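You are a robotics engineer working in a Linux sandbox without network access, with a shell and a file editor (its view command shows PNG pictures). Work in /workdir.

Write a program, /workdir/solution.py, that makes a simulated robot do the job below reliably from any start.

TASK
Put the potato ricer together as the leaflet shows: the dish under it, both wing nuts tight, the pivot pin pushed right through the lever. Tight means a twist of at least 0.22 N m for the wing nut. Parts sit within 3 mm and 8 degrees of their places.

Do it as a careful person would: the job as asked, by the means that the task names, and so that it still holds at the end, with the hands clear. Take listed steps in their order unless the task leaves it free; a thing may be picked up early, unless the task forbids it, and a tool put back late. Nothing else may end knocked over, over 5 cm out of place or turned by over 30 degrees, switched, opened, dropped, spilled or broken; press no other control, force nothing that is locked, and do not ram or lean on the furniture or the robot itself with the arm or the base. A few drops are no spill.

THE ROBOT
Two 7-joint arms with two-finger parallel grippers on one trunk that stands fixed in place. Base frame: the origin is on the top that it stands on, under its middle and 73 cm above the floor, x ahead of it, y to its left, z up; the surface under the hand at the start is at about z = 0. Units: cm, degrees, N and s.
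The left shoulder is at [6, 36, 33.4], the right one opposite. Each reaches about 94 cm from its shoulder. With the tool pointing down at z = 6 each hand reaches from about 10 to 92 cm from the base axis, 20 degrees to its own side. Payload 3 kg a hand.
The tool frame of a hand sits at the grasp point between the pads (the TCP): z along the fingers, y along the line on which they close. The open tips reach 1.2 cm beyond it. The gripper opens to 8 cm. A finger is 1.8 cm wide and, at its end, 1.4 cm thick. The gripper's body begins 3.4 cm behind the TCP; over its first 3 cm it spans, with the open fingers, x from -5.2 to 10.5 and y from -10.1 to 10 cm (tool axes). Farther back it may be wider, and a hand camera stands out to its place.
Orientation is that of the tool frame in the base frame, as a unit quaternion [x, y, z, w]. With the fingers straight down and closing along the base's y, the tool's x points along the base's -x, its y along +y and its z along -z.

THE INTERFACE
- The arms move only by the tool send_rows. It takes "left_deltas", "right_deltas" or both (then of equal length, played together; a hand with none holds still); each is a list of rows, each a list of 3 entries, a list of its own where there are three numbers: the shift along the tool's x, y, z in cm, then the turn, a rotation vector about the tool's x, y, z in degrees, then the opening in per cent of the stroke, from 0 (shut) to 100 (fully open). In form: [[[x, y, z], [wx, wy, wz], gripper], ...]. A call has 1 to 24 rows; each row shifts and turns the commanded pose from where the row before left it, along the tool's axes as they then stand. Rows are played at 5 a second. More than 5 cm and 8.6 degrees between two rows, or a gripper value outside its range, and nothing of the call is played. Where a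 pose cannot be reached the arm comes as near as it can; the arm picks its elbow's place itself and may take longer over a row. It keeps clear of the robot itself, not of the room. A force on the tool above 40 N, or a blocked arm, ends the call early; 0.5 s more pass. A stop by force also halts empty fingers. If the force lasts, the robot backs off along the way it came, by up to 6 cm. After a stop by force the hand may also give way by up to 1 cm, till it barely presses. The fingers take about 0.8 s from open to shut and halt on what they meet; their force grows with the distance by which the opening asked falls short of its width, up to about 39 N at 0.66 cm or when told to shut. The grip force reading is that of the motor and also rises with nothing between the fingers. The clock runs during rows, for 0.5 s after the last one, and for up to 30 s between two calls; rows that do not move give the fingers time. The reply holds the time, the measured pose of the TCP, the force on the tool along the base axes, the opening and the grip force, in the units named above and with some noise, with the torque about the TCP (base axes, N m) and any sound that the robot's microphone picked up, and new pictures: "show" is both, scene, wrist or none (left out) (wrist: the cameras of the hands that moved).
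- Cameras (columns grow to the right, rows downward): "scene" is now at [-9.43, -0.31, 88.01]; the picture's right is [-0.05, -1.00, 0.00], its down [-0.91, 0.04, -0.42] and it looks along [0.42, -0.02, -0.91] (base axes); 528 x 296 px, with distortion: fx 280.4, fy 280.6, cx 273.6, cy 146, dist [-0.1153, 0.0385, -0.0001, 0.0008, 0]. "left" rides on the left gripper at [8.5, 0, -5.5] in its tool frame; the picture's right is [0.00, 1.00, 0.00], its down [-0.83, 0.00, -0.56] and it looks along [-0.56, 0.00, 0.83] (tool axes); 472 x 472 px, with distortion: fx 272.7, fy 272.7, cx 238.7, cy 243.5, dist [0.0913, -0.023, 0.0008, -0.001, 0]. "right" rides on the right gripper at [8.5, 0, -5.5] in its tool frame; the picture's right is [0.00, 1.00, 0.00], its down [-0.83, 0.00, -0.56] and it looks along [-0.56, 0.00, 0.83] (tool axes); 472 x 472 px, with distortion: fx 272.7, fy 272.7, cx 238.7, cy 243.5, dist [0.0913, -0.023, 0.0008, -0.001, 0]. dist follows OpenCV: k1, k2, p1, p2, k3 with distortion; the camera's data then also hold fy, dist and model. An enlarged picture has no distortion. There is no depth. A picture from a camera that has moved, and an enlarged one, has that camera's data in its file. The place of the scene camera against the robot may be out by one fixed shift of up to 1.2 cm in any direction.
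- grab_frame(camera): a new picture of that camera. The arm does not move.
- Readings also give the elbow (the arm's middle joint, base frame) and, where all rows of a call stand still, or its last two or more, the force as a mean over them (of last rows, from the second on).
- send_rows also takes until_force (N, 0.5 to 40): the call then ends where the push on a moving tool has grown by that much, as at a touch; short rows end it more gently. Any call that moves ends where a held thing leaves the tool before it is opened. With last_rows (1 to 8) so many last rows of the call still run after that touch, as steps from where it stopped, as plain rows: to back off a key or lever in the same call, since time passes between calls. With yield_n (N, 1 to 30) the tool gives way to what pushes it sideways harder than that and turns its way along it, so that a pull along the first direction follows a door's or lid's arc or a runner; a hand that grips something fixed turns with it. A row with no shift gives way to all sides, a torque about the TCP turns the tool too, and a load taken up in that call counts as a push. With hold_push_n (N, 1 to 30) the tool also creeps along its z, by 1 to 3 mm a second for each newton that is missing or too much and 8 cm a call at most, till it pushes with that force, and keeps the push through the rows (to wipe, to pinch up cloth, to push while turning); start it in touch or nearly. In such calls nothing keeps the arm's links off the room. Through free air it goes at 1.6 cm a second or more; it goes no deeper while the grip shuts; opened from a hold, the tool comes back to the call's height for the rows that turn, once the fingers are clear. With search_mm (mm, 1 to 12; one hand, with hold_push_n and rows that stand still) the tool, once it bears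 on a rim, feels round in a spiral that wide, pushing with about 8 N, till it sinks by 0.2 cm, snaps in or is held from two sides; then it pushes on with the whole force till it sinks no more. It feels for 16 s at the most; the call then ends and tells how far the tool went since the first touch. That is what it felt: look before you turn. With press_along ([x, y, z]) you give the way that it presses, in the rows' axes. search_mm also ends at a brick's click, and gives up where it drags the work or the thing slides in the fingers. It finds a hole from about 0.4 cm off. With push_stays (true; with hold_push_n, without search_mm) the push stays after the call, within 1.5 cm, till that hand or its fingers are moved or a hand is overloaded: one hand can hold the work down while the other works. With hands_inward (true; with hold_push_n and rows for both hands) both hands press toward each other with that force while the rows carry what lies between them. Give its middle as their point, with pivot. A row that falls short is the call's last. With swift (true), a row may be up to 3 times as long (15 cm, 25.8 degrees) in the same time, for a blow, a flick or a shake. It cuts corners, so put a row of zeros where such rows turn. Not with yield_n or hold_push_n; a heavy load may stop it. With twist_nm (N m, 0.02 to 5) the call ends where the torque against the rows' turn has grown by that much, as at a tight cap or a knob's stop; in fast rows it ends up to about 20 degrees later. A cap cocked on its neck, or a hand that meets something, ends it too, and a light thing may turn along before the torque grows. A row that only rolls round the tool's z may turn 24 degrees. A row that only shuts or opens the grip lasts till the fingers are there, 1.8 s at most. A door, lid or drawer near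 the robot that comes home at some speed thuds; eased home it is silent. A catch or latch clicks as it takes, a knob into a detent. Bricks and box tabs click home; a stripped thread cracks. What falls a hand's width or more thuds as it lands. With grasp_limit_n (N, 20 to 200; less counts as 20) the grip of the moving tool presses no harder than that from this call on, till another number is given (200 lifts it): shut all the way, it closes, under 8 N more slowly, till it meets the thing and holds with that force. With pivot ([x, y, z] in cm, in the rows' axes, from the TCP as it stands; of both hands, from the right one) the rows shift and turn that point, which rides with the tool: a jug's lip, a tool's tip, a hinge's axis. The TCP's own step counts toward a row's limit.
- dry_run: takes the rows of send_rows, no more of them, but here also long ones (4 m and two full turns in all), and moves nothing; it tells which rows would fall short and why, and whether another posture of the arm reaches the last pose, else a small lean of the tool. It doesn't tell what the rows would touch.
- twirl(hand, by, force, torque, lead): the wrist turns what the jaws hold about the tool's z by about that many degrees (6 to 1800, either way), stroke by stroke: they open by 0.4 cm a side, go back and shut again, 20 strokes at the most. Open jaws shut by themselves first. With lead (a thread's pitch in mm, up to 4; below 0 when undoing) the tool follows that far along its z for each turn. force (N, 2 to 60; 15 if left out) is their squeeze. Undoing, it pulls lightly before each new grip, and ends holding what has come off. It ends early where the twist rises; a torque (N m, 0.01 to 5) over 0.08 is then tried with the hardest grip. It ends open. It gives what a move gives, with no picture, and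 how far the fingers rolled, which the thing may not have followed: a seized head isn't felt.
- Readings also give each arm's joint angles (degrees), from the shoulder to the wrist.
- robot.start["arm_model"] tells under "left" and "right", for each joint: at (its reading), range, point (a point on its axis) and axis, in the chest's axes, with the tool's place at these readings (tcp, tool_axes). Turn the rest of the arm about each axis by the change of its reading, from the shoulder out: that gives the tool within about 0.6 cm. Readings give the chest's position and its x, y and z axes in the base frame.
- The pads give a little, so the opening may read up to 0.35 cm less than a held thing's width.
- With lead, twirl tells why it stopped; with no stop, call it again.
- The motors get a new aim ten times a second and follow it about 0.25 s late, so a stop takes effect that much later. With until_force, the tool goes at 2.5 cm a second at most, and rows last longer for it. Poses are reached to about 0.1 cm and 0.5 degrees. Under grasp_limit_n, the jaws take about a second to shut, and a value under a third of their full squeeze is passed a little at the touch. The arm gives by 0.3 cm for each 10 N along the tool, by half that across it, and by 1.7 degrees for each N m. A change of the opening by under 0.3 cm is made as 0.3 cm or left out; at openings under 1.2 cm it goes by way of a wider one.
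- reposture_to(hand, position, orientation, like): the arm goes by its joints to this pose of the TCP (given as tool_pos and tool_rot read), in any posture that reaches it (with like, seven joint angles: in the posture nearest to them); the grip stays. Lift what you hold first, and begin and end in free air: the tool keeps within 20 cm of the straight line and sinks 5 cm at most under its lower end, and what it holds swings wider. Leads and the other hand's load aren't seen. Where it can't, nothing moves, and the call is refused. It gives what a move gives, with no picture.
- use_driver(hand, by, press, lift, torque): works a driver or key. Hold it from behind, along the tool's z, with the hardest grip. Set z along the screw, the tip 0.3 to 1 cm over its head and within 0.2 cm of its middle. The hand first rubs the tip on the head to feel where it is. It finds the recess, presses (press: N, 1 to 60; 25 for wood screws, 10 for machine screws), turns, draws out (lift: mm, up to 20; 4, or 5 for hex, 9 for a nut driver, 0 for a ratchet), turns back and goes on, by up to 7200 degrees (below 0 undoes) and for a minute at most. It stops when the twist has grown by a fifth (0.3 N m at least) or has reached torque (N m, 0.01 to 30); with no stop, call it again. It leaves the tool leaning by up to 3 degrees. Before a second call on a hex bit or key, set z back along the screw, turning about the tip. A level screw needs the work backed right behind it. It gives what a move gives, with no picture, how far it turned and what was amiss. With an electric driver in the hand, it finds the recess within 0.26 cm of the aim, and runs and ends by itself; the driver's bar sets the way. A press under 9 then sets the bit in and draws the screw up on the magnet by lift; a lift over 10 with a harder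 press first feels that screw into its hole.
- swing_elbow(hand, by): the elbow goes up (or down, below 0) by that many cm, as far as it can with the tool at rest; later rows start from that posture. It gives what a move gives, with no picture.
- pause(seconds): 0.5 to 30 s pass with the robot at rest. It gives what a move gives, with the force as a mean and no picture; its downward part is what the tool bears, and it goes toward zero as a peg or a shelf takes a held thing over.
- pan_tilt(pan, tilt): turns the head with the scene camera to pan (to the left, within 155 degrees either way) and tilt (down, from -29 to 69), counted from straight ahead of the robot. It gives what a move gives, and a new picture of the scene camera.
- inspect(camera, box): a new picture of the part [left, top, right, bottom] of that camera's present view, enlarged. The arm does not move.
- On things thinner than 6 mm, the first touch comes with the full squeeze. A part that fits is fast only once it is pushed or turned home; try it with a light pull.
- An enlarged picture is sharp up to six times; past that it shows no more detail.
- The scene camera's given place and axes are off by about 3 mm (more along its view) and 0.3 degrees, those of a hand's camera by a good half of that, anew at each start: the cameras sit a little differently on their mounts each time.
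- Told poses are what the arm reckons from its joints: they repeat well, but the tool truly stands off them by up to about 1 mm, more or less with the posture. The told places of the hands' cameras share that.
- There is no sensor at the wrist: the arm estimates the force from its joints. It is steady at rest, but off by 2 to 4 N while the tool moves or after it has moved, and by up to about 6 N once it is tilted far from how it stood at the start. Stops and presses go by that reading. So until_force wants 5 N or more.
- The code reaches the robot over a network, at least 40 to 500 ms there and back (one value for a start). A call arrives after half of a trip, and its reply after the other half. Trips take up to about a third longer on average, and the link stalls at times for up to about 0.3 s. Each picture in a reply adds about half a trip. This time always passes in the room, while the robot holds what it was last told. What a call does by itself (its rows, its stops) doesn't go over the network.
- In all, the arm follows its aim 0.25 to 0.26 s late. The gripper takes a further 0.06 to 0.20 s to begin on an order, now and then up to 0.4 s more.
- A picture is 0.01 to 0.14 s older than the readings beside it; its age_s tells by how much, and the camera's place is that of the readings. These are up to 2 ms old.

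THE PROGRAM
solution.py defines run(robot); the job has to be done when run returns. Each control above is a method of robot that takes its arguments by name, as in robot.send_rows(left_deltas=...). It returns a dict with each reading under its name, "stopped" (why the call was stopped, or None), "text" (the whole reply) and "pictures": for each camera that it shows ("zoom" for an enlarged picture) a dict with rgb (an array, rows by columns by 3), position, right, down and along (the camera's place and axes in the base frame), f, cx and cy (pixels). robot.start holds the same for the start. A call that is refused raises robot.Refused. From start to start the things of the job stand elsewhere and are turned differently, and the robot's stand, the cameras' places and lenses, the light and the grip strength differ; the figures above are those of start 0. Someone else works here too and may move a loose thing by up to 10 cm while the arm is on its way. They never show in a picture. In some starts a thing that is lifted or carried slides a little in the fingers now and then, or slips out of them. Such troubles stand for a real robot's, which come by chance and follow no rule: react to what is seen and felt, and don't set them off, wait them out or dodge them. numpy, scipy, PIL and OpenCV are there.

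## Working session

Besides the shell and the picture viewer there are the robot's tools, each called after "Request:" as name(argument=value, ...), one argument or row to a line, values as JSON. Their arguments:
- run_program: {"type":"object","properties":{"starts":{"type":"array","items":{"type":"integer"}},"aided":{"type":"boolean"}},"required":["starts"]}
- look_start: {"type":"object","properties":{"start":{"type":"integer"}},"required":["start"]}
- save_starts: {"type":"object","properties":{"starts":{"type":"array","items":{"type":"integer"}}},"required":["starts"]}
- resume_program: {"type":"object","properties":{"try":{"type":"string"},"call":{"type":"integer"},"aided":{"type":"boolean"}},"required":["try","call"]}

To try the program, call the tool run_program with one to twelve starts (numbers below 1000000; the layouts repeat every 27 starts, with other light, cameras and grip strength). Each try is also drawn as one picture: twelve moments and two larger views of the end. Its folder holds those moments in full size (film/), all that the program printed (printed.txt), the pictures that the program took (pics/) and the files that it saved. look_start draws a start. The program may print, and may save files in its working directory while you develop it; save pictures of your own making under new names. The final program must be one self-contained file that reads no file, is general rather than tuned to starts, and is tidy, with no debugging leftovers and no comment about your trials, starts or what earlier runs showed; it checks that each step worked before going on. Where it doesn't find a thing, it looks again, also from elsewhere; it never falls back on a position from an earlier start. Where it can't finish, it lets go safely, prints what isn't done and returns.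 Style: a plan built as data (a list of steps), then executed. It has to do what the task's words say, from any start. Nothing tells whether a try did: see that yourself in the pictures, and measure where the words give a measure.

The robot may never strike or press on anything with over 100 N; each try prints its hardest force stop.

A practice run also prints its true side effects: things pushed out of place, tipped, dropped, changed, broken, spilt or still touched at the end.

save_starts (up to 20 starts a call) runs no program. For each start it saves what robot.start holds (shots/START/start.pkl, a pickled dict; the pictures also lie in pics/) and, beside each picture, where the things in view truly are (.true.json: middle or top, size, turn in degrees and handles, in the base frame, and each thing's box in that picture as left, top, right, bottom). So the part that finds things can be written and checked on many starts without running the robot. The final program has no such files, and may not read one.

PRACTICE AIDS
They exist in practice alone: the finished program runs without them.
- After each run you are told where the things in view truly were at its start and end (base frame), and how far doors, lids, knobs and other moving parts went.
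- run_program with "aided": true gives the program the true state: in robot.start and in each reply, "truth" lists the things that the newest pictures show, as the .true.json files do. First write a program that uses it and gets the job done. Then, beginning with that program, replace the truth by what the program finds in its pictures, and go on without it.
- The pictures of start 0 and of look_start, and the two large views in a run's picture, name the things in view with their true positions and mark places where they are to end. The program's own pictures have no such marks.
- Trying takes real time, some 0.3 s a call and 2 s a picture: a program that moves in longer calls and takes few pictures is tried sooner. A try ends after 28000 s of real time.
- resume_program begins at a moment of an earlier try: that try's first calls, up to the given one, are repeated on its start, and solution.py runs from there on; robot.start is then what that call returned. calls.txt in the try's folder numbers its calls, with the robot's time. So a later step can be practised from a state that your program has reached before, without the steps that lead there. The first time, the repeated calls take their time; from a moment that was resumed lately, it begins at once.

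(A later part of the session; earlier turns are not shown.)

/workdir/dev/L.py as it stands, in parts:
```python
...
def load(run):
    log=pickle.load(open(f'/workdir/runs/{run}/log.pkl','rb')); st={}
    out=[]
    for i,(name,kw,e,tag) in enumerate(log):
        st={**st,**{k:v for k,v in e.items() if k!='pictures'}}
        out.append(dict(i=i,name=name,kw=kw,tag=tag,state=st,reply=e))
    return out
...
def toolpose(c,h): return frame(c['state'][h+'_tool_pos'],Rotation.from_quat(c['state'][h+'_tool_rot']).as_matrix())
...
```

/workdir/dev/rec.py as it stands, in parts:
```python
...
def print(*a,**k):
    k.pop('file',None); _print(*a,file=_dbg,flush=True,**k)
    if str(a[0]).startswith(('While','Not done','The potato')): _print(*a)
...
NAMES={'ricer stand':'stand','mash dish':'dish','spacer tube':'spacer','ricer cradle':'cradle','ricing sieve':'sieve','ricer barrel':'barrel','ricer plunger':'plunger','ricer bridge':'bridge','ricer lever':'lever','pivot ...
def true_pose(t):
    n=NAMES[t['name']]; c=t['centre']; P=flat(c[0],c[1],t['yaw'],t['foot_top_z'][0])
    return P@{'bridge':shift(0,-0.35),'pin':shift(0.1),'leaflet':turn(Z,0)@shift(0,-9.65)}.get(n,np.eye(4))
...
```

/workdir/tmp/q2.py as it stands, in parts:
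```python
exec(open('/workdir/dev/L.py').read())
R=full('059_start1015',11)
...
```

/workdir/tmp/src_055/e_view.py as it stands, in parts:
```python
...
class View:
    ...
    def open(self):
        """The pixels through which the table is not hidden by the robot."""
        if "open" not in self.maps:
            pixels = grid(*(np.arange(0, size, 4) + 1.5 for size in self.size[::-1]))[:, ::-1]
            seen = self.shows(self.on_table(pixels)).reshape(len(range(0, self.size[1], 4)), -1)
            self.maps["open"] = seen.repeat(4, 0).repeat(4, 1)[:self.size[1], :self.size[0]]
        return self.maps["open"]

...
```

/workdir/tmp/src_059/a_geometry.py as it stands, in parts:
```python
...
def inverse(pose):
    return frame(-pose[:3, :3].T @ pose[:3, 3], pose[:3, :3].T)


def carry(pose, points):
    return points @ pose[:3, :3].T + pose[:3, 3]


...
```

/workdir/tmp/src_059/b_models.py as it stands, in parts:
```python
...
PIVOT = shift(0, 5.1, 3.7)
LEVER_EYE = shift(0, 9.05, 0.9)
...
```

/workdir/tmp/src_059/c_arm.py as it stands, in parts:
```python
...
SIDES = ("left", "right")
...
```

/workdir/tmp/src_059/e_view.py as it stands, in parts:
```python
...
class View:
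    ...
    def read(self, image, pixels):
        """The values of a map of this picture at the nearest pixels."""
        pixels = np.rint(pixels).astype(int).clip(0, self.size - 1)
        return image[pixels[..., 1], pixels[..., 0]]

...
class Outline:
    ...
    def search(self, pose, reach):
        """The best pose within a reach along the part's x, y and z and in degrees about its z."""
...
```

```bash
cd /workdir && for r in 059_start1008 059_start1016 058_start1018; do echo "#### $r"; sed -n '/^== 15/,$p' runs/$r/dbg.txt | cut -c1-150; done
```

```text
#### 059_start1008
== 15 lay the lever in the bridge 1004.0 #511 cpu 235
plan lever right 30.4 2.0
   located lever 0.74 err [-0.13 -0.05  0.  ] yaw -0.4 tilt 0.0/0 #517 cpu 236
there lever [-0.05 -0.01  0.08 -1.19 -0.16  0.09] 0.83 #520 cpu 236
grip lever 0.77 36.7
guide bridge [ 0.02 -0.05 -0.   -0.03 -0.02 -0.13] 0.48
   stand stand 0.48 err [-0.07 -0.07  0.  ] yaw -0.1 tilt 0.0/0 #525 cpu 236
   #527 send_rows stopped in row 11 (right hand): the force on the tool changed by as much as was asked; the 
lower lever 0.01 [0.03 0.04 0.01] [-1.3, 0.5, -1.1] #527 cpu 236
seat lever [ 0.01  0.17  0.    0.06 -0.05 -0.25] 0.75
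   seated lever 0.75 err [-0.15 -0.01  0.3 ] yaw -0.1 tilt 0.0/2 #530 cpu 236
== 16 line up the eye of the lever 1043.1 #530 cpu 236
guide bridge [ 0.   -0.05 -0.02 -0.03 -0.03 -0.09] 0.7
   stand stand 0.70 err [-0.11 -0.07  0.  ] yaw -0.2 tilt 0.0/0 #535 cpu 237
lever [ 0.02  0.12 -0.    0.   -0.   -0.11] 0.79
   lever lever 0.79 err [-0.07 -0.02  0.3 ] yaw -0.2 tilt 0.0/2 #536 cpu 237
== 17 put the pivot pin in 1052.0 #536 cpu 237
plan pin right 30.7 2.0
   located pin 0.71 err [-0.02 -0.13  0.  ] yaw -0.0 tilt 0.0/0 #540 cpu 238
there pin [-0.01  0.01  0.08  0.09  0.41 -0.04] 0.69 #543 cpu 238
grip pin 1.94 36.8
hold pin [-0.25  0.01  0.12  0.37 -1.63  0.36] 0.79
   held pin 0.79 err [-0.08  0.14 -0.08] yaw -0.0 tilt 1.6/0 #546 cpu 238
hold pin [-0.   -0.   -0.   -0.05 -0.1  -0.12] 0.7
   held pin 0.70 err [ 0.05  0.14 -0.03] yaw 0.1 tilt 0.1/1 #549 cpu 239
guide bridge [-0.04  0.    0.   -0.02  0.08  0.63] 0.42
   stand stand 0.42 err [-0.1  -0.03  0.  ] yaw 0.5 tilt 0.0/0 #550 cpu 239
   #552 send_rows stopped in row 8 (right hand): the force on the tool changed by as much as was asked; the  
lower pin 1.46 [-0.31 -1.42 -0.04] [-0.3, -0.7, -2.1] #552 cpu 239
   #553 send_rows stopped in row 2 (right hand): it sank and bears again, or is held from two sides; the com the right tool went since the first touch
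felt pin 1.35 [-0.11 -1.35  0.28] [0.3, -0.6, -0.7] #553 cpu 239
hold pin [-0.   -0.   -0.13 -0.02  7.15  0.07] 0.7
   held pin 0.70 err [-0.04 -0.02  0.19] yaw -0.1 tilt 7.1/5 #556 cpu 240
guide bridge [ 0.05  0.2   0.05 -0.03  0.08  1.71] 0.41
   stand stand 0.41 err [-0.11  0.08  0.  ] yaw 0.2 tilt 0.0/0 #557 cpu 240
   #559 send_rows stopped in row 8 (right hand): the force on the tool changed by as much as was asked; the  
lower pin 1.55 [-0.25 -1.53 -0.04] [-1.4, -0.5, -2.8] #559 cpu 240
   #560 send_rows stopped in row 2 (right hand): it sank and bears again, or is held from two sides; the com the right tool went since the first touch
felt pin 1.52 [-0.15 -1.51 -0.06] [0.8, -0.5, 0.2] #560 cpu 240
hold pin [-0.   -0.   -0.    0.02  0.74  0.01] 0.7
   held pin 0.70 err [-0.04 -0.09  0.32] yaw -0.3 tilt 7.7/6 #563 cpu 241
guide bridge [ 0.11  0.17  0.06 -0.04  0.08  1.22] 0.4
   stand stand 0.40 err [-0.06  0.05  0.  ] yaw 0.4 tilt 0.0/0 #564 cpu 241
   #566 send_rows stopped in row 6 (right hand): the force on the tool changed by as much as was asked; the  
lower pin 2.11 [-0.26 -2.09 -0.06] [-1.7, 0.0, 0.1] #566 cpu 241
   #567 send_rows stopped in row 2 (right hand): it sank and bears again, or is held from two sides; the com the right tool went since the first touch
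felt pin 1.36 [ 0.13 -1.39 -0.03] [0.2, 0.5, 1.2] #567 cpu 241
hold pin [-0.05  0.01  0.17  0.15 -2.68 -0.03] 0.69
   held pin 0.69 err [0.01 0.07 0.25] yaw -0.5 tilt 5.2/7 #570 cpu 242
While trying to put the pivot pin in: the pin does not go into its hole.
hold pin [-0.    0.   -0.12  0.29  4.91  0.34] 0.77
   held pin 0.77 err [-0.03  0.01  0.01] yaw -0.6 tilt 4.6/2 #574 cpu 244
hold pin [ 0.   -0.   -0.   -0.11 -0.01 -0.28] 0.74
   held pin 0.74 err [0.12 0.06 0.02] yaw -0.3 tilt 0.1/3 #578 cpu 244
   #580 send_rows stopped in row 9 (right hand): the force on the tool changed by as much as was asked; the  
lower pin 0.02 [-0.03 -0.1   0.02] [0.3, 0.8, 0.7] #580 cpu 244
aside pin [ 40. -20.] 0 #582 cpu 244
plan pin left 18.6 0.0
   located pin 0.55 err [ 0.02 -0.04  0.  ] yaw 0.2 tilt 0.0/0 #588 cpu 246
there pin [ 0.07  0.01  0.2  -0.06  1.82 -0.23] 0.65 #591 cpu 246
grip pin 1.95 36.7
hold pin [-0.19  0.01 -0.02 -0.08  2.71  0.2 ] 0.75
   held pin 0.75 err [-0.06 -0.12  0.22] yaw -0.1 tilt 3.0/0 #594 cpu 247
hold pin [-0.   -0.01 -0.    0.07 -0.02  0.05] 0.67
   held pin 0.67 err [-0.03 -0.13  0.3 ] yaw -0.5 tilt 0.1/3 #597 cpu 248
guide bridge [ 0.12  0.4  -0.03  0.06  0.04  2.55] 0.57
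   stand stand 0.57 err [-0.07  0.08  0.  ] yaw -0.1 tilt 0.0/0 #598 cpu 248
   #600 send_rows stopped in row 7 (left hand): the force on the tool changed by as much as was asked; the c 
lower pin 1.65 [-0.14 -1.64  0.19] [-1.2, -1.5, 1.6] #600 cpu 248
   #601 send_rows stopped in row 2 (left hand): it sank and bears again, or is held from two sides; the comm the left tool went since the first touch:
felt pin 1.13 [ 0.25 -1.15  0.29] [-2.4, -0.2, -0.1] #601 cpu 248
hold pin [ 0.01 -0.    0.01 -0.   -0.24 -0.13] 0.67
   held pin 0.67 err [-0.02 -0.14  0.32] yaw -0.5 tilt 0.2/4 #604 cpu 249
guide bridge [-0.27  0.3  -0.05  0.03 -0.03  2.86] 0.55
   stand stand 0.55 err [-0.05  0.02  0.  ] yaw -0.2 tilt 0.0/0 #605 cpu 249
   #607 send_rows stopped in row 7 (left hand): the force on the tool changed by as much as was asked; the c 
lower pin 1.91 [-0.05 -1.91  0.19] [-1.4, -0.3, 3.1] #607 cpu 249
   #608 send_rows stopped in row 2 (left hand): it sank and bears again, or is held from two sides; the comm the left tool went since the first touch:
felt pin -0.47 [0.46 0.45 0.12] [0.3, -1.6, 0.3] #608 cpu 249
== 18 press the pivot pin home 1229.7 #610 cpu 249
guide bridge [-0.26  0.5  -0.03  0.03  0.08  3.37] 0.49
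   stand stand 0.49 err [-0.04 -0.04  0.  ] yaw -0.8 tilt 0.0/0 #615 cpu 250
pressed 4.91 [1.4, 1.1, 0.5] #619 cpu 250
== 19 take the hands away 1250.0 #620 cpu 250
The potato ricer is put together.
#### 059_start1016
== 15 lay the lever in the bridge 1084.2 #540 cpu 264
plan lever right 37.9 2.0
   located lever 0.83 err [-0.19  0.06  0.  ] yaw 0.2 tilt 0.0/0 #546 cpu 265
there lever [-0.02  0.07  0.   -0.14  0.17 -0.07] 0.82 #549 cpu 265
grip lever 0.76 32.9
   #552 REFUSED reposture_to it found no way there; nothing moved
guide bridge [ 0.15 -0.08  0.   -0.02 -0.01  0.13] 0.39
   stand stand 0.39 err [-0.15  0.02  0.  ] yaw 0.3 tilt 0.0/0 #558 cpu 266
   #560 send_rows stopped in row 11 (right hand): the force on the tool changed by as much as was asked; the 
lower lever 0.16 [-0.03  0.14  0.16] [-0.8, 0.3, 0.8] #560 cpu 266
seat lever [-0.05 -0.07  0.04 -0.2  -0.2   0.2 ] 0.8
   seated lever 0.80 err [-0.21  0.09  0.3 ] yaw 0.3 tilt 0.0/2 #563 cpu 266
== 16 line up the eye of the lever 1129.8 #563 cpu 266
guide bridge [-0.04 -0.01  0.01 -0.02 -0.02  0.05] 0.73
   stand stand 0.73 err [-0.14  0.05  0.  ] yaw 0.4 tilt 0.0/0 #567 cpu 266
lever [ 0.01  0.1   0.01 -0.01  0.    0.2 ] 0.83
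   lever lever 0.83 err [-0.12  0.07  0.3 ] yaw 0.4 tilt 0.0/2 #568 cpu 266
== 17 put the pivot pin in 1133.5 #568 cpu 266
plan pin right 39.6 8.0
   located pin 0.68 err [0.02 0.02 0.  ] yaw 0.6 tilt 0.0/0 #572 cpu 267
there pin [-0.06 -0.03  0.02  0.07  0.73  0.03] 0.67 #575 cpu 267
grip pin 1.96 33.1
hold pin [-0.01  0.    0.    0.11 -0.35  0.37] 0.71
   held pin 0.71 err [0.01 0.09 0.03] yaw 0.4 tilt 0.6/0 #578 cpu 268
hold pin [-0.    0.    0.    0.21 -0.19  0.07] 0.73
   held pin 0.73 err [0.01 0.05 0.03] yaw 0.6 tilt 0.6/1 #581 cpu 269
guide bridge [ 0.01 -0.05 -0.03  0.03  0.06  0.52] 0.41
   stand stand 0.41 err [-0.19  0.07  0.  ] yaw 0.9 tilt 0.0/0 #582 cpu 269
   #584 send_rows stopped in row 8 (right hand): the force on the tool changed by as much as was asked; the  
lower pin 1.58 [-0.81 -1.35 -0.01] [-1.5, 0.1, 0.6] #584 cpu 269
   #585 send_rows  the right tool went since the first touch: [0.61, -0.15, 0.2]
felt pin 1.39 [-0.16 -1.52  0.19] [-1.1, -9.4, 1.4] #585 cpu 269
hold pin [-0.18  0.    0.02  0.48  7.67  0.18] 0.7
   held pin 0.70 err [-0.   -0.03 -0.04] yaw -0.2 tilt 7.5/4 #588 cpu 270
guide bridge [ 0.27  0.67  0.07 -0.02  0.06  4.26] 0.37
   stand stand 0.37 err [-0.05 -0.    0.  ] yaw 0.2 tilt 0.0/0 #589 cpu 270
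   #591 send_rows stopped in row 5 (right hand): the force on the tool changed by as much as was asked; the  
lower pin 2.34 [-1.05 -2.09 -0.07] [0.3, -0.7, -1.0] #591 cpu 270
   #592 send_rows stopped in row 2 (right hand): it sank and bears again, or is held from two sides; the com the right tool went since the first touch
felt pin 1.47 [-0.71 -1.28 -0.3 ] [0.3, -1.6, -1.5] #592 cpu 270
hold pin [-0.    0.   -0.    0.14  0.12  0.01] 0.69
   held pin 0.69 err [-0.02  0.05  0.01] yaw 0.2 tilt 7.7/4 #595 cpu 271
guide bridge [ 0.01 -0.05  0.04  0.01  0.05  0.4 ] 0.38
   stand stand 0.38 err [-0.1   0.01  0.  ] yaw 0.6 tilt 0.0/0 #596 cpu 271
   #598 send_rows stopped in row 5 (right hand): the force on the tool changed by as much as was asked; the  
lower pin 2.36 [-1.05 -2.11 -0.04] [-2.5, -2.3, -1.1] #598 cpu 271
   #599 send_rows stopped in row 2 (right hand): it sank and bears again, or is held from two sides; the com the right tool went since the first touch
felt pin 1.47 [-0.65 -1.32 -0.25] [-1.2, -1.6, -1.0] #599 cpu 271
hold pin [-0.    0.   -0.    0.09  0.05  0.03] 0.7
   held pin 0.70 err [ 0.02 -0.06  0.02] yaw 0.2 tilt 7.9/4 #602 cpu 272
While trying to put the pivot pin in: the pin does not go into its hole.
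hold pin [-0.   -0.    0.   -0.2  -0.04 -0.19] 0.75
   held pin 0.75 err [-0.05  0.24  0.02] yaw 0.5 tilt 0.5/4 #606 cpu 273
lower pin -0.08 [ 0.02 -0.04 -0.08] [-0.9, -1.1, 5.9] #608 cpu 273
aside pin [50. 14.] 0 #610 cpu 273
plan pin left 17.4 0.0
   located pin 0.61 err [0.02 0.03 0.  ] yaw -0.4 tilt 0.0/0 #616 cpu 274
there pin [ 0.02 -0.    0.12  0.17  1.63 -0.01] 0.73 #619 cpu 274
grip pin 1.96 33.2
hold pin [-0.11 -0.   -0.13 -0.44  2.52  0.08] 0.66
   held pin 0.66 err [0.   0.07 0.09] yaw -0.4 tilt 2.4/1 #622 cpu 275
hold pin [-0.   -0.    0.   -0.03  0.19  0.09] 0.72
   held pin 0.72 err [0.03 0.01 0.29] yaw -0.4 tilt 0.1/2 #626 cpu 276
guide bridge [ 0.01  0.06 -0.11  0.12  0.08 -0.83] 0.56
   stand stand 0.56 err [-0.05 -0.03  0.  ] yaw -0.3 tilt 0.0/0 #627 cpu 276
   #629 send_rows stopped in row 8 (left hand): the force on the tool changed by as much as was asked; the c 
lower pin 1.55 [-0.7  -1.39  0.12] [-1.3, -0.1, 2.8] #629 cpu 276
   #630 send_rows stopped in row 2 (left hand): it sank and bears again, or is held from two sides; the comm the left tool went since the first touch:
felt pin 0.16 [ 0.13 -0.25  0.31] [0.5, -3.4, 0.2] #630 cpu 276
== 18 press the pivot pin home 1272.6 #632 cpu 276
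guide bridge [-0.19  0.23  0.01 -0.01 -0.03  2.63] 0.71
   stand stand 0.71 err [-0.16  0.03  0.  ] yaw 0.4 tilt 0.0/0 #637 cpu 277
pressed 4.9 [2.1, 0.5, -0.2] #641 cpu 277
== 19 take the hands away 1294.5 #642 cpu 277
The potato ricer is put together.
#### 058_start1018
== 15 lay the lever in the bridge 909.3 #474 cpu 242
plan lever right 16.2 2.0
   located lever 0.74 err [-0.03 -0.01  0.  ] yaw -0.6 tilt 0.0/0 #480 cpu 243
there lever [-0.02  0.01  0.11 -0.94  0.06 -0.21] 0.85 #483 cpu 243
grip lever 0.78 34.0
guide bridge [ 0.15  0.1   0.02 -0.02  0.01 -0.36] 0.47
   stand stand 0.47 err [ 0.11 -0.13  0.  ] yaw -0.7 tilt 0.0/0 #488 cpu 243
   #490 send_rows stopped in row 11 (right hand): the force on the tool changed by as much as was asked; the 
lower lever 0.15 [-0.09  0.    0.15] [-3.7, -0.1, 1.7] #490 cpu 243
seat lever [ 0.04  0.07  0.01  0.    0.14 -0.09] 0.81
   seated lever 0.81 err [-0.08  0.01  0.3 ] yaw 0.3 tilt 0.0/2 #493 cpu 243
== 16 line up the eye of the lever 948.4 #493 cpu 243
guide bridge [ 0.01 -0.1  -0.02 -0.03  0.02 -0.14] 0.71
   stand stand 0.71 err [ 0.   -0.11  0.  ] yaw -0.9 tilt 0.0/0 #497 cpu 244
lever [ 0.02  0.14  0.01 -0.01  0.   -0.11] 0.82
   lever lever 0.82 err [-0.05 -0.01  0.3 ] yaw 0.1 tilt 0.0/2 #498 cpu 244
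== 17 put the pivot pin in 952.5 #498 cpu 244
plan pin right 41.1 8.0
   located pin 0.69 err [-0.04 -0.06  0.  ] yaw -0.5 tilt 0.0/0 #502 cpu 245
there pin [-0.04  0.01  0.03  0.14  0.29  0.03] 0.63 #505 cpu 246
grip pin 1.95 33.7
hold pin [-0.02  0.    0.    0.07 -0.42  0.02] 0.79
   held pin 0.79 err [-0.02  0.01 -0.02] yaw -0.5 tilt 0.5/0 #508 cpu 246
hold pin [-0.01  0.    0.    0.1  -0.36  0.24] 0.73
   held pin 0.73 err [-0.    0.04  0.03] yaw -0.8 tilt 0.8/0 #511 cpu 247
guide bridge [-0.17 -0.02  0.01  0.01  0.06  0.8 ] 0.38
   stand stand 0.38 err [0.03 0.05 0.  ] yaw -0.1 tilt 0.0/0 #512 cpu 247
   #514 send_rows stopped in row 7 (right hand): the force on the tool changed by as much as was asked; the  
lower pin 1.69 [-0.47 -1.63 -0.  ] [-3.2, -0.6, -0.1] #514 cpu 247
   #515 send_rows  the right tool went since the first touch: [0.51, 0.2, 0.08]
felt pin 1.35 [ 0.05 -1.42  0.05] [-8.4, -6.4, 0.2] #515 cpu 248
hold pin [0.04 0.02 0.08 0.56 0.43 1.29] 0.74
   held pin 0.74 err [-0.02  0.08  0.03] yaw -0.5 tilt 1.6/2 #518 cpu 248
guide bridge [ 0.19  0.43  0.03 -0.    0.06  3.  ] 0.37
   stand stand 0.37 err [-0.01 -0.05  0.  ] yaw -0.1 tilt 0.0/0 #519 cpu 249
   #521 send_rows stopped in row 6 (right hand): the force on the tool changed by as much as was asked; the  
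lower pin 2.07 [-0.49 -2.01 -0.01] [-2.0, -0.6, -0.2] #521 cpu 249
   #522 send_rows  the right tool went since the first touch: [0.78, 0.15, 0.08]
felt pin 1.17 [ 0.45 -1.31  0.1 ] [-2.6, -6.0, -1.1] #522 cpu 249
hold pin [ 0.06 -0.    0.09  0.15  0.17 -0.37] 0.73
   held pin 0.73 err [ 0.04  0.04 -0.  ] yaw -0.8 tilt 1.5/2 #525 cpu 249
guide bridge [ 0.33  0.53 -0.09  0.01  0.02  2.43] 0.21
whole [ 0.29  0.73  0.09  0.06 -0.12  5.13] 0.57
   stand stand 0.57 err [ 0.04 -0.    0.  ] yaw 0.1 tilt 0.0/0 #527 cpu 251
   #529 send_rows stopped in row 8 (right hand): the force on the tool changed by as much as was asked; the  
lower pin 1.44 [-0.21 -1.42 -0.06] [-4.2, -1.2, -1.4] #529 cpu 251
   #530 send_rows stopped in row 2 (right hand): it sank and bears again, or is held from two sides; the com the right tool went since the first touch
felt pin 1.38 [-0.09 -1.38 -0.08] [-3.6, 0.6, 0.2] #530 cpu 251
hold pin [ 0.02 -0.    0.01  0.16 -0.07 -0.24] 0.74
   held pin 0.74 err [ 0.05  0.05 -0.  ] yaw -0.6 tilt 1.2/2 #533 cpu 252
While trying to put the pivot pin in: the pin does not go into its hole.
hold pin [-0.21  0.    0.04 -0.01  5.04 -0.65] 0.73
   held pin 0.73 err [ 0.11  0.02 -0.31] yaw -0.1 tilt 5.0/1 #537 cpu 253
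hold pin [ 0.    0.    0.   -0.1   0.03 -0.23] 0.74
   held pin 0.74 err [ 0.11 -0.12 -0.22] yaw 0.4 tilt 0.5/3 #541 cpu 254
   #543 send_rows stopped in row 9 (right hand): the force on the tool changed by as much as was asked; the  
lower pin -0.17 [ 0.06  0.03 -0.17] [-1.3, -1.0, 1.4] #543 cpu 254
aside pin [ 40. -18.] 0 #545 cpu 254
plan pin left 20.0 2.0
   located pin 0.66 err [-0.07  0.04  0.  ] yaw -0.1 tilt 0.0/0 #551 cpu 255
there pin [-0.15 -0.02  0.14  0.06  0.65  0.22] 0.81 #554 cpu 256
grip pin 1.95 34.4
hold pin [ 0.17  0.   -0.15 -0.14  1.36  0.04] 0.76
   held pin 0.76 err [ 0.07 -0.17  0.1 ] yaw -0.2 tilt 1.1/0 #557 cpu 257
hold pin [-0.01 -0.   -0.   -0.02  0.14  0.15] 0.7
   held pin 0.70 err [-0.02  0.06  0.2 ] yaw 0.1 tilt 0.1/1 #560 cpu 258
guide bridge [-0.    0.   -0.04  0.12  0.15  0.95] 0.5
   stand stand 0.50 err [-0.06 -0.    0.  ] yaw 0.0 tilt 0.0/0 #561 cpu 258
   #563 send_rows stopped in row 8 (left hand): the force on the tool changed by as much as was asked; the c 
lower pin 1.44 [-0.15 -1.43  0.11] [-1.4, -0.5, -1.1] #563 cpu 258
   #564 send_rows stopped in row 2 (left hand): it sank and bears again, or is held from two sides; the comm the left tool went since the first touch:
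felt pin -0.23 [0.18 0.21 0.17] [0.2, -1.6, -1.7] #564 cpu 258
== 18 press the pivot pin home 1121.4 #566 cpu 258
guide bridge [-0.08  0.14 -0.01  0.07  0.01  0.69] 0.65
   stand stand 0.65 err [-0.01 -0.04  0.  ] yaw -0.3 tilt 0.0/0 #571 cpu 259
pressed 4.89 [-0.9, -3.6, 3.6] #575 cpu 259
== 19 take the hands away 1141.6 #576 cpu 259
The potato ricer is put together.
```

```bash
cd /workdir && cat dev/src/g_robot.py; grep -n -B6 -A4 "above 40\|40 N\|too hard\|overload" runs/059_start1011/dbg.txt runs/059_start1017/dbg.txt | cut -c1-200 | head -60; grep -h "stopped" runs/059_start1011/dbg.txt runs/059_start1017/dbg.txt | cut -c10-120 | sed 's/row [0-9]*//' | sort | uniq -c
```

```text
# ---------------------------------------------------------------- the robot

class Body:
    """The link to the robot, with its latest readings."""

    def __init__(self, robot, room):
        self.robot, self.room = robot, room
        self.readings = {}
        self.note(robot.start)
        self.lenses = dict(robot.start["pictures"])

    def note(self, reply):
        self.readings.update(reply)
        self.room.joints = {side: np.array(self.readings[side + "_joint angles"]) for side in SIDES}

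    def call(self, control, **arguments):
        try:
            reply = getattr(self.robot, control)(**arguments)
        except self.robot.Refused as refusal:
            raise Refusal(f"{control} was refused: {refusal}") from refusal
        self.note(reply)
        return reply

    def zoom(self, camera, pixels):
        """An enlarged picture of the part of a camera's view that holds these pixels."""
        size = np.array(self.lenses[camera]["rgb"].shape[1::-1])
        low, high = pixels.min(0).clip(0, size), pixels.max(0).clip(0, size)
        span = size * np.clip(((high - low) / size).max(), 1 / 6, 1)
        corner = np.clip((low + high - span) / 2, 0, size - span)
        box = np.r_[corner, corner + span].round().astype(int).tolist()
        return self.call("inspect", camera=camera, box=box)["pictures"]["zoom"]


class Arm:
    """One arm with its gripper and camera."""

    def __init__(self, body, side):
        self.body, self.room, self.side = body, body.room, side
        self.opening = FULL_OPENING
        self.mount = MOUNT
        self.held = self.hold = self.grasp = self.task = None
        self.way_out = 0.0
        self.regrip = False

    def reading(self, name):
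        return self.body.readings[f"{self.side}_{name}"]

    @property
    def pose(self):
        return frame(self.reading("tool_pos"), Rotation.from_quat(self.reading("tool_rot")).as_matrix())

    @property
    def joints(self):
        return self.room.joints[self.side]

    @property
    def width(self):
        return self.reading("gripper_width")

    def row(self, step=np.zeros(6)):
        return [step[:3].tolist(), step[3:].tolist(), 100 * min(1.0, self.opening / FULL_OPENING)]

    def rows(self, start, end, stride):
        size, angle = apart(start, end)
        count = max(1, int(np.ceil(max(size / stride, angle / 8))))
        poses = [between(start, end, index / count) for index in range(count + 1)]
        return [self.row(untwist(inverse(first) @ second)) for first, second in zip(poses, poses[1:])]

    def send(self, rows, **options):
        """Play rows; tells whether they were stopped."""
        for first in range(0, len(rows), 24):
            if self.call("send_rows", **{self.side + "_deltas": rows[first:first + 24]}, **options):
                return True
        return False

    def call(self, control, **arguments):
        """Use a control that moves the arm, minding what it holds; tells whether the move was stopped."""
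        stopped, thing = self.body.call(control, **arguments)["stopped"], self.held
        if thing:
            thing.pose = self.pose @ self.hold
            if self.width < max(0.15, 0.3 * self.grasp.width) or "left the tool" in (stopped or ""):
                self.held, self.task, thing.lost = None, None, True
                raise Slip(f"the {thing.name} slipped out of the {self.side} hand")
        return bool(stopped)

    def attempt(self, *goals, stride=4.0, **options):
        """Go through goals in straight lines; tells whether the tool got there unhindered."""
        poses = [self.pose, *goals]
        stopped = self.send([row for leg in zip(poses, poses[1:]) for row in self.rows(*leg, stride)], **options)
        size, angle = apart(self.pose, goals[-1])
        return not stopped and size < 0.8 and angle < 3

    def move(self, *goals, **options):
        if not self.attempt(*goals, **options):
            raise Trouble(f"the {self.side} hand was held up")

    def grip(self, opening, **options):
        self.opening = opening
        self.send([self.row()], **options)

    def roll(self, angle, stride, lead=0.0, **options):
        """Turn about the tool's z, advancing by lead for each full turn; tells whether that was stopped."""
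        count = max(1, int(np.ceil(abs(angle) / stride)))
        return self.send([self.row(np.array([0, 0, lead / 360, 0, 0, 1]) * angle / count)] * count, **options)

    def load(self):
        """Points in the tool's frame that stand for the held part, and for where it may dangle."""
        hanging = [share * self.grasp.dangle * rotation(Y, angle) @ Z for share in (0.5, 1) for angle in (-30, 0, 30)]
        return np.vstack([carry(self.hold, self.held.model.cloud[::8]), hanging])

    def swing(self, joints):
        """Go to a posture through free air."""
        self.withdraw()
        if np.abs(joints - self.joints).max() < 1:
            return
        space = Space(self.room, self.side, [self.held], other_rests=False)
        for posture in space.route(self.joints, joints, self.load() if self.held else NOWHERE):
            self.reposture(posture)

    def reposture(self, joints, halvings=3):
        """Go straight to a posture; in two halves if the robot refuses the whole."""
        pose = tool_pose(self.side, joints)
        try:
            stopped = self.call("reposture_to", hand=self.side, position=pose[:3, 3].tolist(), like=joints.tolist(),
                                orientation=Rotation.from_matrix(pose[:3, :3]).as_quat().tolist())
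        except Refusal:
            if not halvings:
                self.room.refused[self.side].append(joints)
                raise
            for posture in ((self.joints + joints) / 2, joints):
                self.reposture(posture, halvings - 1)
        else:
            if stopped or apart(self.pose, pose)[0] > 1.5:
                raise Trouble(f"the {self.side} arm was held up")

    def enter(self, way, opening):
        """Go along a way from above, all but its last pose."""
        self.task = way.poses[-1]
        self.swing(way.posture)
        self.way_out, self.opening = way.poses[0][2, 3], opening
        self.move(*way.poses[:-1])

    def withdraw(self):
        """Go straight up to where the hand came down from."""
        rise, self.way_out = self.way_out - self.pose[2, 3], 0.0
        if rise > 0.5:
            self.attempt(shift(z=min(rise, 1.5)) @ self.pose, shift(z=rise) @ self.pose, stride=3)

    def rest(self):
        if np.abs(self.joints - REST).max() > 8:
            self.swing(REST)

    def view(self):
        """The whole view of the hand's camera, without a new picture."""
        pose = self.pose @ self.mount
        hand = [block(*box, pose=self.pose) for box in np.add(finger_boxes(self.width) + HAND_BOXES[:1], (-0.1, 0.1))]
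        return View(self.body.lenses[self.side], pose, self.room.screens(pose[:3, 3]), hand + FIXTURES.shapes)

    def look(self, points, border=0.0):
        """A picture by the hand's camera, enlarged to these points and a border round them."""
        wide = self.view()
        around = np.vstack([points + border * way for way in (X, -X, Y, -Y)])
        return View(self.body.zoom(self.side, wide.project(around)), wide.pose, wide.balls, wide.hand)

    def calibrate(self):
        """Find how the camera sits on the hand, from where it shows the pads."""
        self.grip(3.0)
        pads = Model([block((-0.9, 0.9), sorted((side * (self.width / 2 + inner), side * (self.width / 2 + outer))),
                            (-0.6, 0.92), "black")
                      for side in (-1, 1) for inner, outer in ((0.02, 0.95), (0.95, 1.42))])
        thing = Thing("pads", self.pose, pads)
        view = self.look(thing.cloud(), 0.7)
        view.hand = ()
        score, pose = fit(view, thing, [], (0.7, 0.7, 0.7, 0), np.array([1, 1, 1, 1e-3, 1e-3, 1e-3]))
        if score > 0.15:
            self.mount = inverse(pose) @ self.pose @ self.mount
        print("mount", self.side, (self.mount - MOUNT)[:3, 3], round(score, 2))  # DEBUG
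runs/059_start1011/dbg.txt-38-   held bridge 0.76 err [-0.08  0.12  0.24] yaw 0.3 tilt 0.5/1 #98 cpu 59
runs/059_start1011/dbg.txt-39-lower bridge 0.06 [ 0.07 -0.02  0.06] [0.5, -0.6, 2.4] #100 cpu 59
runs/059_start1011/dbg.txt-40-aside bridge [50. 70.] 0 #102 cpu 59
runs/059_start1011/dbg.txt-41-site 4.2 [25.99 -0.22] 95 []
runs/059_start1011/dbg.txt-42-   located stand 0.75 err [ 0.15 -0.09  0.  ] yaw 0.1 tilt 0.0/0 #108 cpu 61
runs/059_start1011/dbg.txt-43-grip stand 0.74 31.8
runs/059_start1011/dbg.txt:44:   #113 send_rows stopped in row 13 (right hand): the force on the tool passed its limit at 40 N (the readin 
runs/059_start1011/dbg.txt-45-   #114 send_rows stopped in row 3 (right hand): the force on the tool changed by as much as was asked; the  
runs/059_start1011/dbg.txt-46-   located stand 0.77 err [ 0.15 -0.03  0.  ] yaw 0.0 tilt 0.0/0 #117 cpu 62
runs/059_start1011/dbg.txt-47-== 3 put the dish in its ring 182.8 #117 cpu 62
runs/059_start1011/dbg.txt-48-plan dish left 41.2 0.0
--
runs/059_start1017/dbg.txt-31-lower dish 0.02 [0.1  0.04 0.02] [0.0, 1.9, 2.1] #74 cpu 63
runs/059_start1017/dbg.txt-32-aside dish [40. 22.] 0 #76 cpu 63
runs/059_start1017/dbg.txt-33-site 4.8 [25.73  0.15] 86 []
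runs/059_start1017/dbg.txt-34-   located stand 0.80 err [ 0.   -0.05  0.  ] yaw -0.4 tilt 0.0/0 #83 cpu 66
runs/059_start1017/dbg.txt-35-grip stand 0.75 28.0
runs/059_start1017/dbg.txt-36-   #88 send_rows stopped in row 3 (left hand): the force on the tool changed by as much as was asked; the c 
runs/059_start1017/dbg.txt:37:   #89 send_rows stopped in row 1 (left hand): the force on the tool passed its limit at 40 N (the readings 
runs/059_start1017/dbg.txt-38-   located stand 0.81 err [0.04 0.04 0.  ] yaw -0.3 tilt 0.0/0 #91 cpu 66
runs/059_start1017/dbg.txt-39-== 3 put the dish in its ring 125.1 #91 cpu 66
runs/059_start1017/dbg.txt-40-plan dish left 12.7 0.0
runs/059_start1017/dbg.txt-41-   located dish 0.63 err [0.01 0.02 0.  ]  tilt 0.0/0 #94 cpu 75
      1 end_rows stopped in  (left hand): it sank and bears again, or is held from two sides; the comm the left to
      5 end_rows stopped in  (left hand): the force on the tool changed by as much as was asked; the  
      6 end_rows stopped in  (left hand): the force on the tool changed by as much as was asked; the c 
      3 end_rows stopped in  (left hand): the torque grew by the amount asked; the commanded pose is  
      5 end_rows stopped in  (left hand): the torque grew by the amount asked; the commanded pose is n 
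      1 end_rows stopped in  (right hand): the force on the tool changed by as much as was asked; the 
      6 end_rows stopped in  (right hand): the force on the tool changed by as much as was asked; the  
      1 end_rows stopped in  (right hand): the force on the tool passed its limit at 40 N (the readin 
      6 end_rows stopped in  (right hand): the torque grew by the amount asked; the commanded pose is 
      6 end_rows stopped in  (right hand): the torque grew by the amount asked; the commanded pose is  
      1 nd_rows stopped in  (left hand): the force on the tool changed by as much as was asked; the c 
      1 nd_rows stopped in  (left hand): the force on the tool passed its limit at 40 N (the readings 
      1 nd_rows stopped in  (right hand): the force on the tool changed by as much as was asked; the  
```

```bash
cd /workdir && cat > tmp/q3.py <<'EOF'
exec(open('/workdir/dev/L.py').read())
import re
for d in sorted(glob.glob('runs/0[45]*')):
    run=d[5:]
    if not os.path.exists(d+'/log.pkl') or not os.path.exists(d+'/dbg.txt'): continue
    L=open(d+'/dbg.txt').read()
    if '== 17' not in L: continue
    part=L[L.index('== 17'):]
    m=re.search(r'lower pin (\S+) .*#(\d+)',part)
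    if not m or 'err' not in part: continue
    i=int(m.group(2)); log=load(run)
    if i>=len(log): continue
    T={}
    for c in log[:i-1]:
        for t in c['reply'].get('truth') or []:
            if t['name'] in NAMES: T[NAMES[t['name']]]=(true_pose(t),c['i'])
    if not all(k in T for k in('bridge','lever','pin')): continue
    B=T['bridge'][0]; e=inverse(B@PIVOT)@T['lever'][0]@LEVER_EYE
    j=T['pin'][1]; side=log[i]['kw'] and [s for s in SIDES if s+'_deltas' in log[i]['kw']]
    out=''
    if side:
        side=side[0]; hold=inverse(toolpose(log[j],side))@T['pin'][0]
        P=inverse(B@PIVOT)@toolpose(log[i-1],side)@hold
        out='%s tip %s head %s pitch %d'%(side[0],carry(P,np.array([-2.3,0,1])),carry(P,np.array([0,0,1]))[1:],np.degrees(np.arcsin((inverse(B)@toolpose(log[i-1],side))[0,2])))
    print(run[:3],run[9:].ljust(5),'short',m.group(1).ljust(5),'n',len(re.findall('lower pin',part)),'eye',e[:3,3],out)
EOF
time python3 tmp/q3.py; cat dev/rec.py
```

```text
041 58    short 0.11  n 1 eye [-0.08  0.09  0.  ] r tip [ 1.61  0.   -0.08] head [ 0.02 -0.1 ] pitch -1
041 60    short 0.05  n 1 eye [-0.14  0.12  0.  ] r tip [ 1.77  0.12 -0.04] head [ 0.14 -0.03] pitch 16
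041 62    short 1.32  n 1 eye [-0.13  0.08  0.  ] l tip [ 1.67  0.15 -0.22] head [ 0.19 -0.21] pitch -11
041 69    short 0.16  n 1 eye [0.09 0.1  0.  ] l tip [ 1.76 -0.02 -0.33] head [-0.02 -0.35] pitch -11
041 70    short 2.45  n 1 eye [-0.05  0.1   0.  ] r tip [ 1.68  0.08 -0.34] head [ 0.12 -0.34] pitch 2
041 80    short -0.04 n 1 eye [-0.01  0.06  0.  ] r tip [1.74 0.08 0.11] head [0.1 0.1] pitch 15
041 92    short -0.09 n 4 eye [ 0.18 -0.    0.  ] r tip [ 15.94  17.34 -16.49] head [ 15.49 -16.49] pitch 12
046 100   short 0.14  n 1 eye [0.07 0.09 0.  ] r tip [ 1.62  0.08 -0.1 ] head [ 0.09 -0.1 ] pitch 30
046 101   short 0.22  n 1 eye [0.01 0.   0.  ] l tip [ 1.62 -0.03 -0.05] head [-0.03 -0.03] pitch 1
046 102   short 0.05  n 1 eye [ 0.05 -0.09  0.  ] r tip [1.76 0.03 0.11] head [ 0.08 -0.05] pitch 12
046 103   short 1.32  n 1 eye [0.02 0.12 0.  ] r tip [ 1.96  0.07 -0.1 ] head [ 0.09 -0.09] pitch 11
046 104   short 0.03  n 1 eye [-0.22  0.02  0.  ] r tip [ 1.77  0.12 -0.2 ] head [ 0.13 -0.24] pitch 15
046 105   short 0.04  n 1 eye [-0.1   0.09  0.  ] l tip [ 1.57  0.12 -0.13] head [ 0.12 -0.13] pitch -10
046 106   short 0.16  n 1 eye [0.21 0.14 0.  ] l tip [ 1.66  0.11 -0.27] head [ 0.08 -0.27] pitch -11
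046 107   short -0.03 n 1 eye [0.2  0.08 0.  ] r tip [ 1.82 -0.02  0.11] head [-0.01  0.11] pitch 16
046 108   short 1.66  n 2 eye [-0.08  0.19 -0.3 ] r tip [ 1.65 -0.03 -0.32] head [-0.03 -0.35] pitch -15
046 109   short -0.03 n 1 eye [-0.01  0.14  0.  ] r tip [1.79 0.12 0.13] head [0.14 0.17] pitch 16
058 1014  short 0.1   n 2 eye [0.03 0.1  0.  ] l tip [-19.17  10.68 -16.55] head [  9.84 -16.55] pitch -6
058 1018  short 1.69  n 5 eye [-0.01  0.22 -0.3 ] r tip [ 1.58  0.05 -0.13] head [ 0.11 -0.1 ] pitch 31
059 1008  short 1.46  n 6 eye [-0.02  0.22 -0.3 ] r tip [1.87 0.03 0.07] head [0.03 0.07] pitch 16
059 1010  short 0.17  n 1 eye [-0.23  0.1   0.  ] l tip [ 1.66 -0.04 -0.18] head [ 0.   -0.15] pitch 1
059 1011  short -0.09 n 2 eye [-0.02  0.07  0.  ] l tip [-13.8   11.72 -16.46] head [ 11.35 -16.48] pitch 3
059 1012  short 0.05  n 3 eye [0.07 0.12 0.  ] r tip [-18.84   7.23 -16.59] head [  9.27 -16.59] pitch 13
059 1013  short -0.09 n 2 eye [0.08 0.09 0.  ] l tip [-14.76  10.09 -16.38] head [  9.89 -16.39] pitch 2
059 1016  short 1.58  n 5 eye [ 0.02  0.3  -0.3 ] r tip [ 1.71  0.12 -0.03] head [ 0.11 -0.02] pitch 30
059 1017  short 0.03  n 1 eye [0.02 0.08 0.  ] l tip [ 1.69 -0.01 -0.14] head [ 0.01 -0.14] pitch 15
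059 1019  short 0.15  n 1 eye [-0.13  0.15  0.  ] l tip [ 1.74  0.08 -0.23] head [ 0.08 -0.24] pitch 1
059 1020  short -0.05 n 1 eye [0.03 0.05 0.  ] r tip [1.82 0.02 0.01] head [0.06 0.01] pitch 16

# ==== DEV ONLY ====
import pickle, time as _time, traceback
_dbg=open('dbg.txt','w'); _print=print
def print(*a,**k):
    k.pop('file',None); _print(*a,file=_dbg,flush=True,**k)
    if str(a[0]).startswith(('While','Not done','The potato')): _print(*a)
np.set_printoptions(precision=2, suppress=True, linewidth=200)
NAMES={'ricer stand':'stand','mash dish':'dish','spacer tube':'spacer','ricer cradle':'cradle','ricing sieve':'sieve','ricer barrel':'barrel','ricer plunger':'plunger','ricer bridge':'bridge','ricer lever':'lever','pivot pin':'pin','wing nut':'nut','ricer leaflet':'leaflet'}
def true_pose(t):
    n=NAMES[t['name']]; c=t['centre']; P=flat(c[0],c[1],t['yaw'],t['foot_top_z'][0])
    return P@{'bridge':shift(0,-0.35),'pin':shift(0.1),'leaflet':turn(Z,0)@shift(0,-9.65)}.get(n,np.eye(4))
class Rec:
    def __init__(s,robot):
        s.tag=''; s.r=robot; s.start={**({k:v for k,v in pickle.load(open('/workdir/runs/%s/ckpt%d.pkl'%RESUME,'rb'))['readings'].items()} if RESUME else {}),'pictures':{},**robot.start}; s.Refused=robot.Refused; s.log=[]; s.truth=[]; s.add('start',{},robot.start); s.tag=''
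    def add(s,name,kw,r):
        e={k:v for k,v in r.items() if k!='pictures'}
        e['pictures']={c:{k:(cv2.imencode('.png',v)[1] if k=='rgb' else v) for k,v in p.items()} for c,p in (r.get('pictures') or {}).items()}
        s.log.append((name,kw,e,getattr(s,'tag','')))
        for t in r.get('truth') or []:
            if t['name'] not in NAMES: continue
            same=[u for u in s.truth if u['name']==t['name']]
            if t['name'] in('spacer tube','wing nut'):
                same.sort(key=lambda u:length(np.subtract(u['centre'],t['centre'])))
                if len(same)<2 and same and length(np.subtract(same[0]['centre'],t['centre']))>1: same=[]
            if same: s.truth.remove(same[0])
            s.truth.append(t)
    def __getattr__(s,name):
        def f(**kw):
            try: r=getattr(s.r,name)(**kw)
            except s.Refused as e:
                s.log.append((name,kw,{'refused':str(e)},s.tag)); print('   #%d REFUSED'%(len(s.log)-1),name,e); raise
            s.add(name,kw,r)
            odd=[l for l in r.get('text','').split('\n') if not l.startswith(('left_','right_','chest','head pan','time','right joints','left joints','stops so far','taken','stopped in')) and l.strip() and 'of its own' not in l]
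            if r.get('stopped') or odd: print('   #%d'%(len(s.log)-1),name,(r.get('stopped') or '')[:90],'|'.join(odd)[:200])
            return r
        return f
    def save(s): pickle.dump(s.log,open('log.pkl','wb'))
REC=[]
def mark(): return '#%d cpu %.0f'%(len(REC[0].log)-1,_time.process_time()) if REC else ''
def note(label,thing,score):
    ts=[t for e in (REC[0].log[-1][2],) for t in e.get('truth') or [] if NAMES.get(t['name'])==thing.name] if REC else []
    if not ts: print('  ',label,thing.name,'%.2f'%score,thing.pose[:3,3],round(yaw_of(thing.pose),1),'tilt %.1f'%tilt_of(thing.pose),mark()); return
    t=min(ts,key=lambda t:length(np.subtract(t['centre'],thing.pose[:3,3]))); P=true_pose(t); sy=thing.model.symmetry
    print('  ',label,thing.name,'%.2f'%score,'err',(thing.pose-P)[:3,3],'yaw %.1f'%((yaw_of(thing.pose)-yaw_of(P)+180/sy)%(360/sy)-180/sy) if sy else '','tilt %.1f/%s'%(tilt_of(thing.pose),t['tilt']),mark())
RESUME=None; STOP_AT=99
def checkpoint(job,index,step):
    """saves the state before each step; with RESUME=(run, step) skips to it"""
    if index>=STOP_AT: return True
    if RESUME and index<=RESUME[1]:
        if index<RESUME[1]: return True
        S=pickle.load(open('/workdir/runs/%s/ckpt%d.pkl'%RESUME,'rb')); R=job.room
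        R.things=[Thing(n,p) for n,p,_,_ in S['things']]
        for t,(_,_,f,l) in zip(R.things,S['things']): t.fitted,t.lost=f,l
        R.clutter,R.unusable,R.mishaps,job.eyes.mistaken=S['room']; job.body.lenses=S['lenses']
        for h,a in job.arms.items(): a.opening,a.mount,a.way_out=S[h]
        job.body.note({**S['readings'],**{k:v for k,v in job.body.readings.items() if k!='pictures'}})
    print('==',index,step.title,job.body.readings['time'],mark())
    if REC:
        R=job.room; S=dict(things=[(t.name,t.pose,t.fitted,t.lost) for t in R.things],room=(R.clutter,R.unusable,R.mishaps,job.eyes.mistaken),lenses=job.body.lenses,readings={k:v for k,v in job.body.readings.items() if k!='pictures'})
        for h,a in job.arms.items(): S[h]=(a.opening,a.mount,a.way_out)
        pickle.dump(S,open('ckpt%d.pkl'%index,'wb'))
work=run
def run(robot):
    rec=Rec(robot); REC[:]=[rec]
    try: work(rec)
    except Exception: print(traceback.format_exc()); _print(traceback.format_exc()[-300:])
    rec.save()
def sync(rec,room):
    room.things=[Thing(NAMES[t['name']],true_pose(t)) for t in rec.truth]
real	0m16.062s
user	0m15.223s
sys	0m0.757s
```

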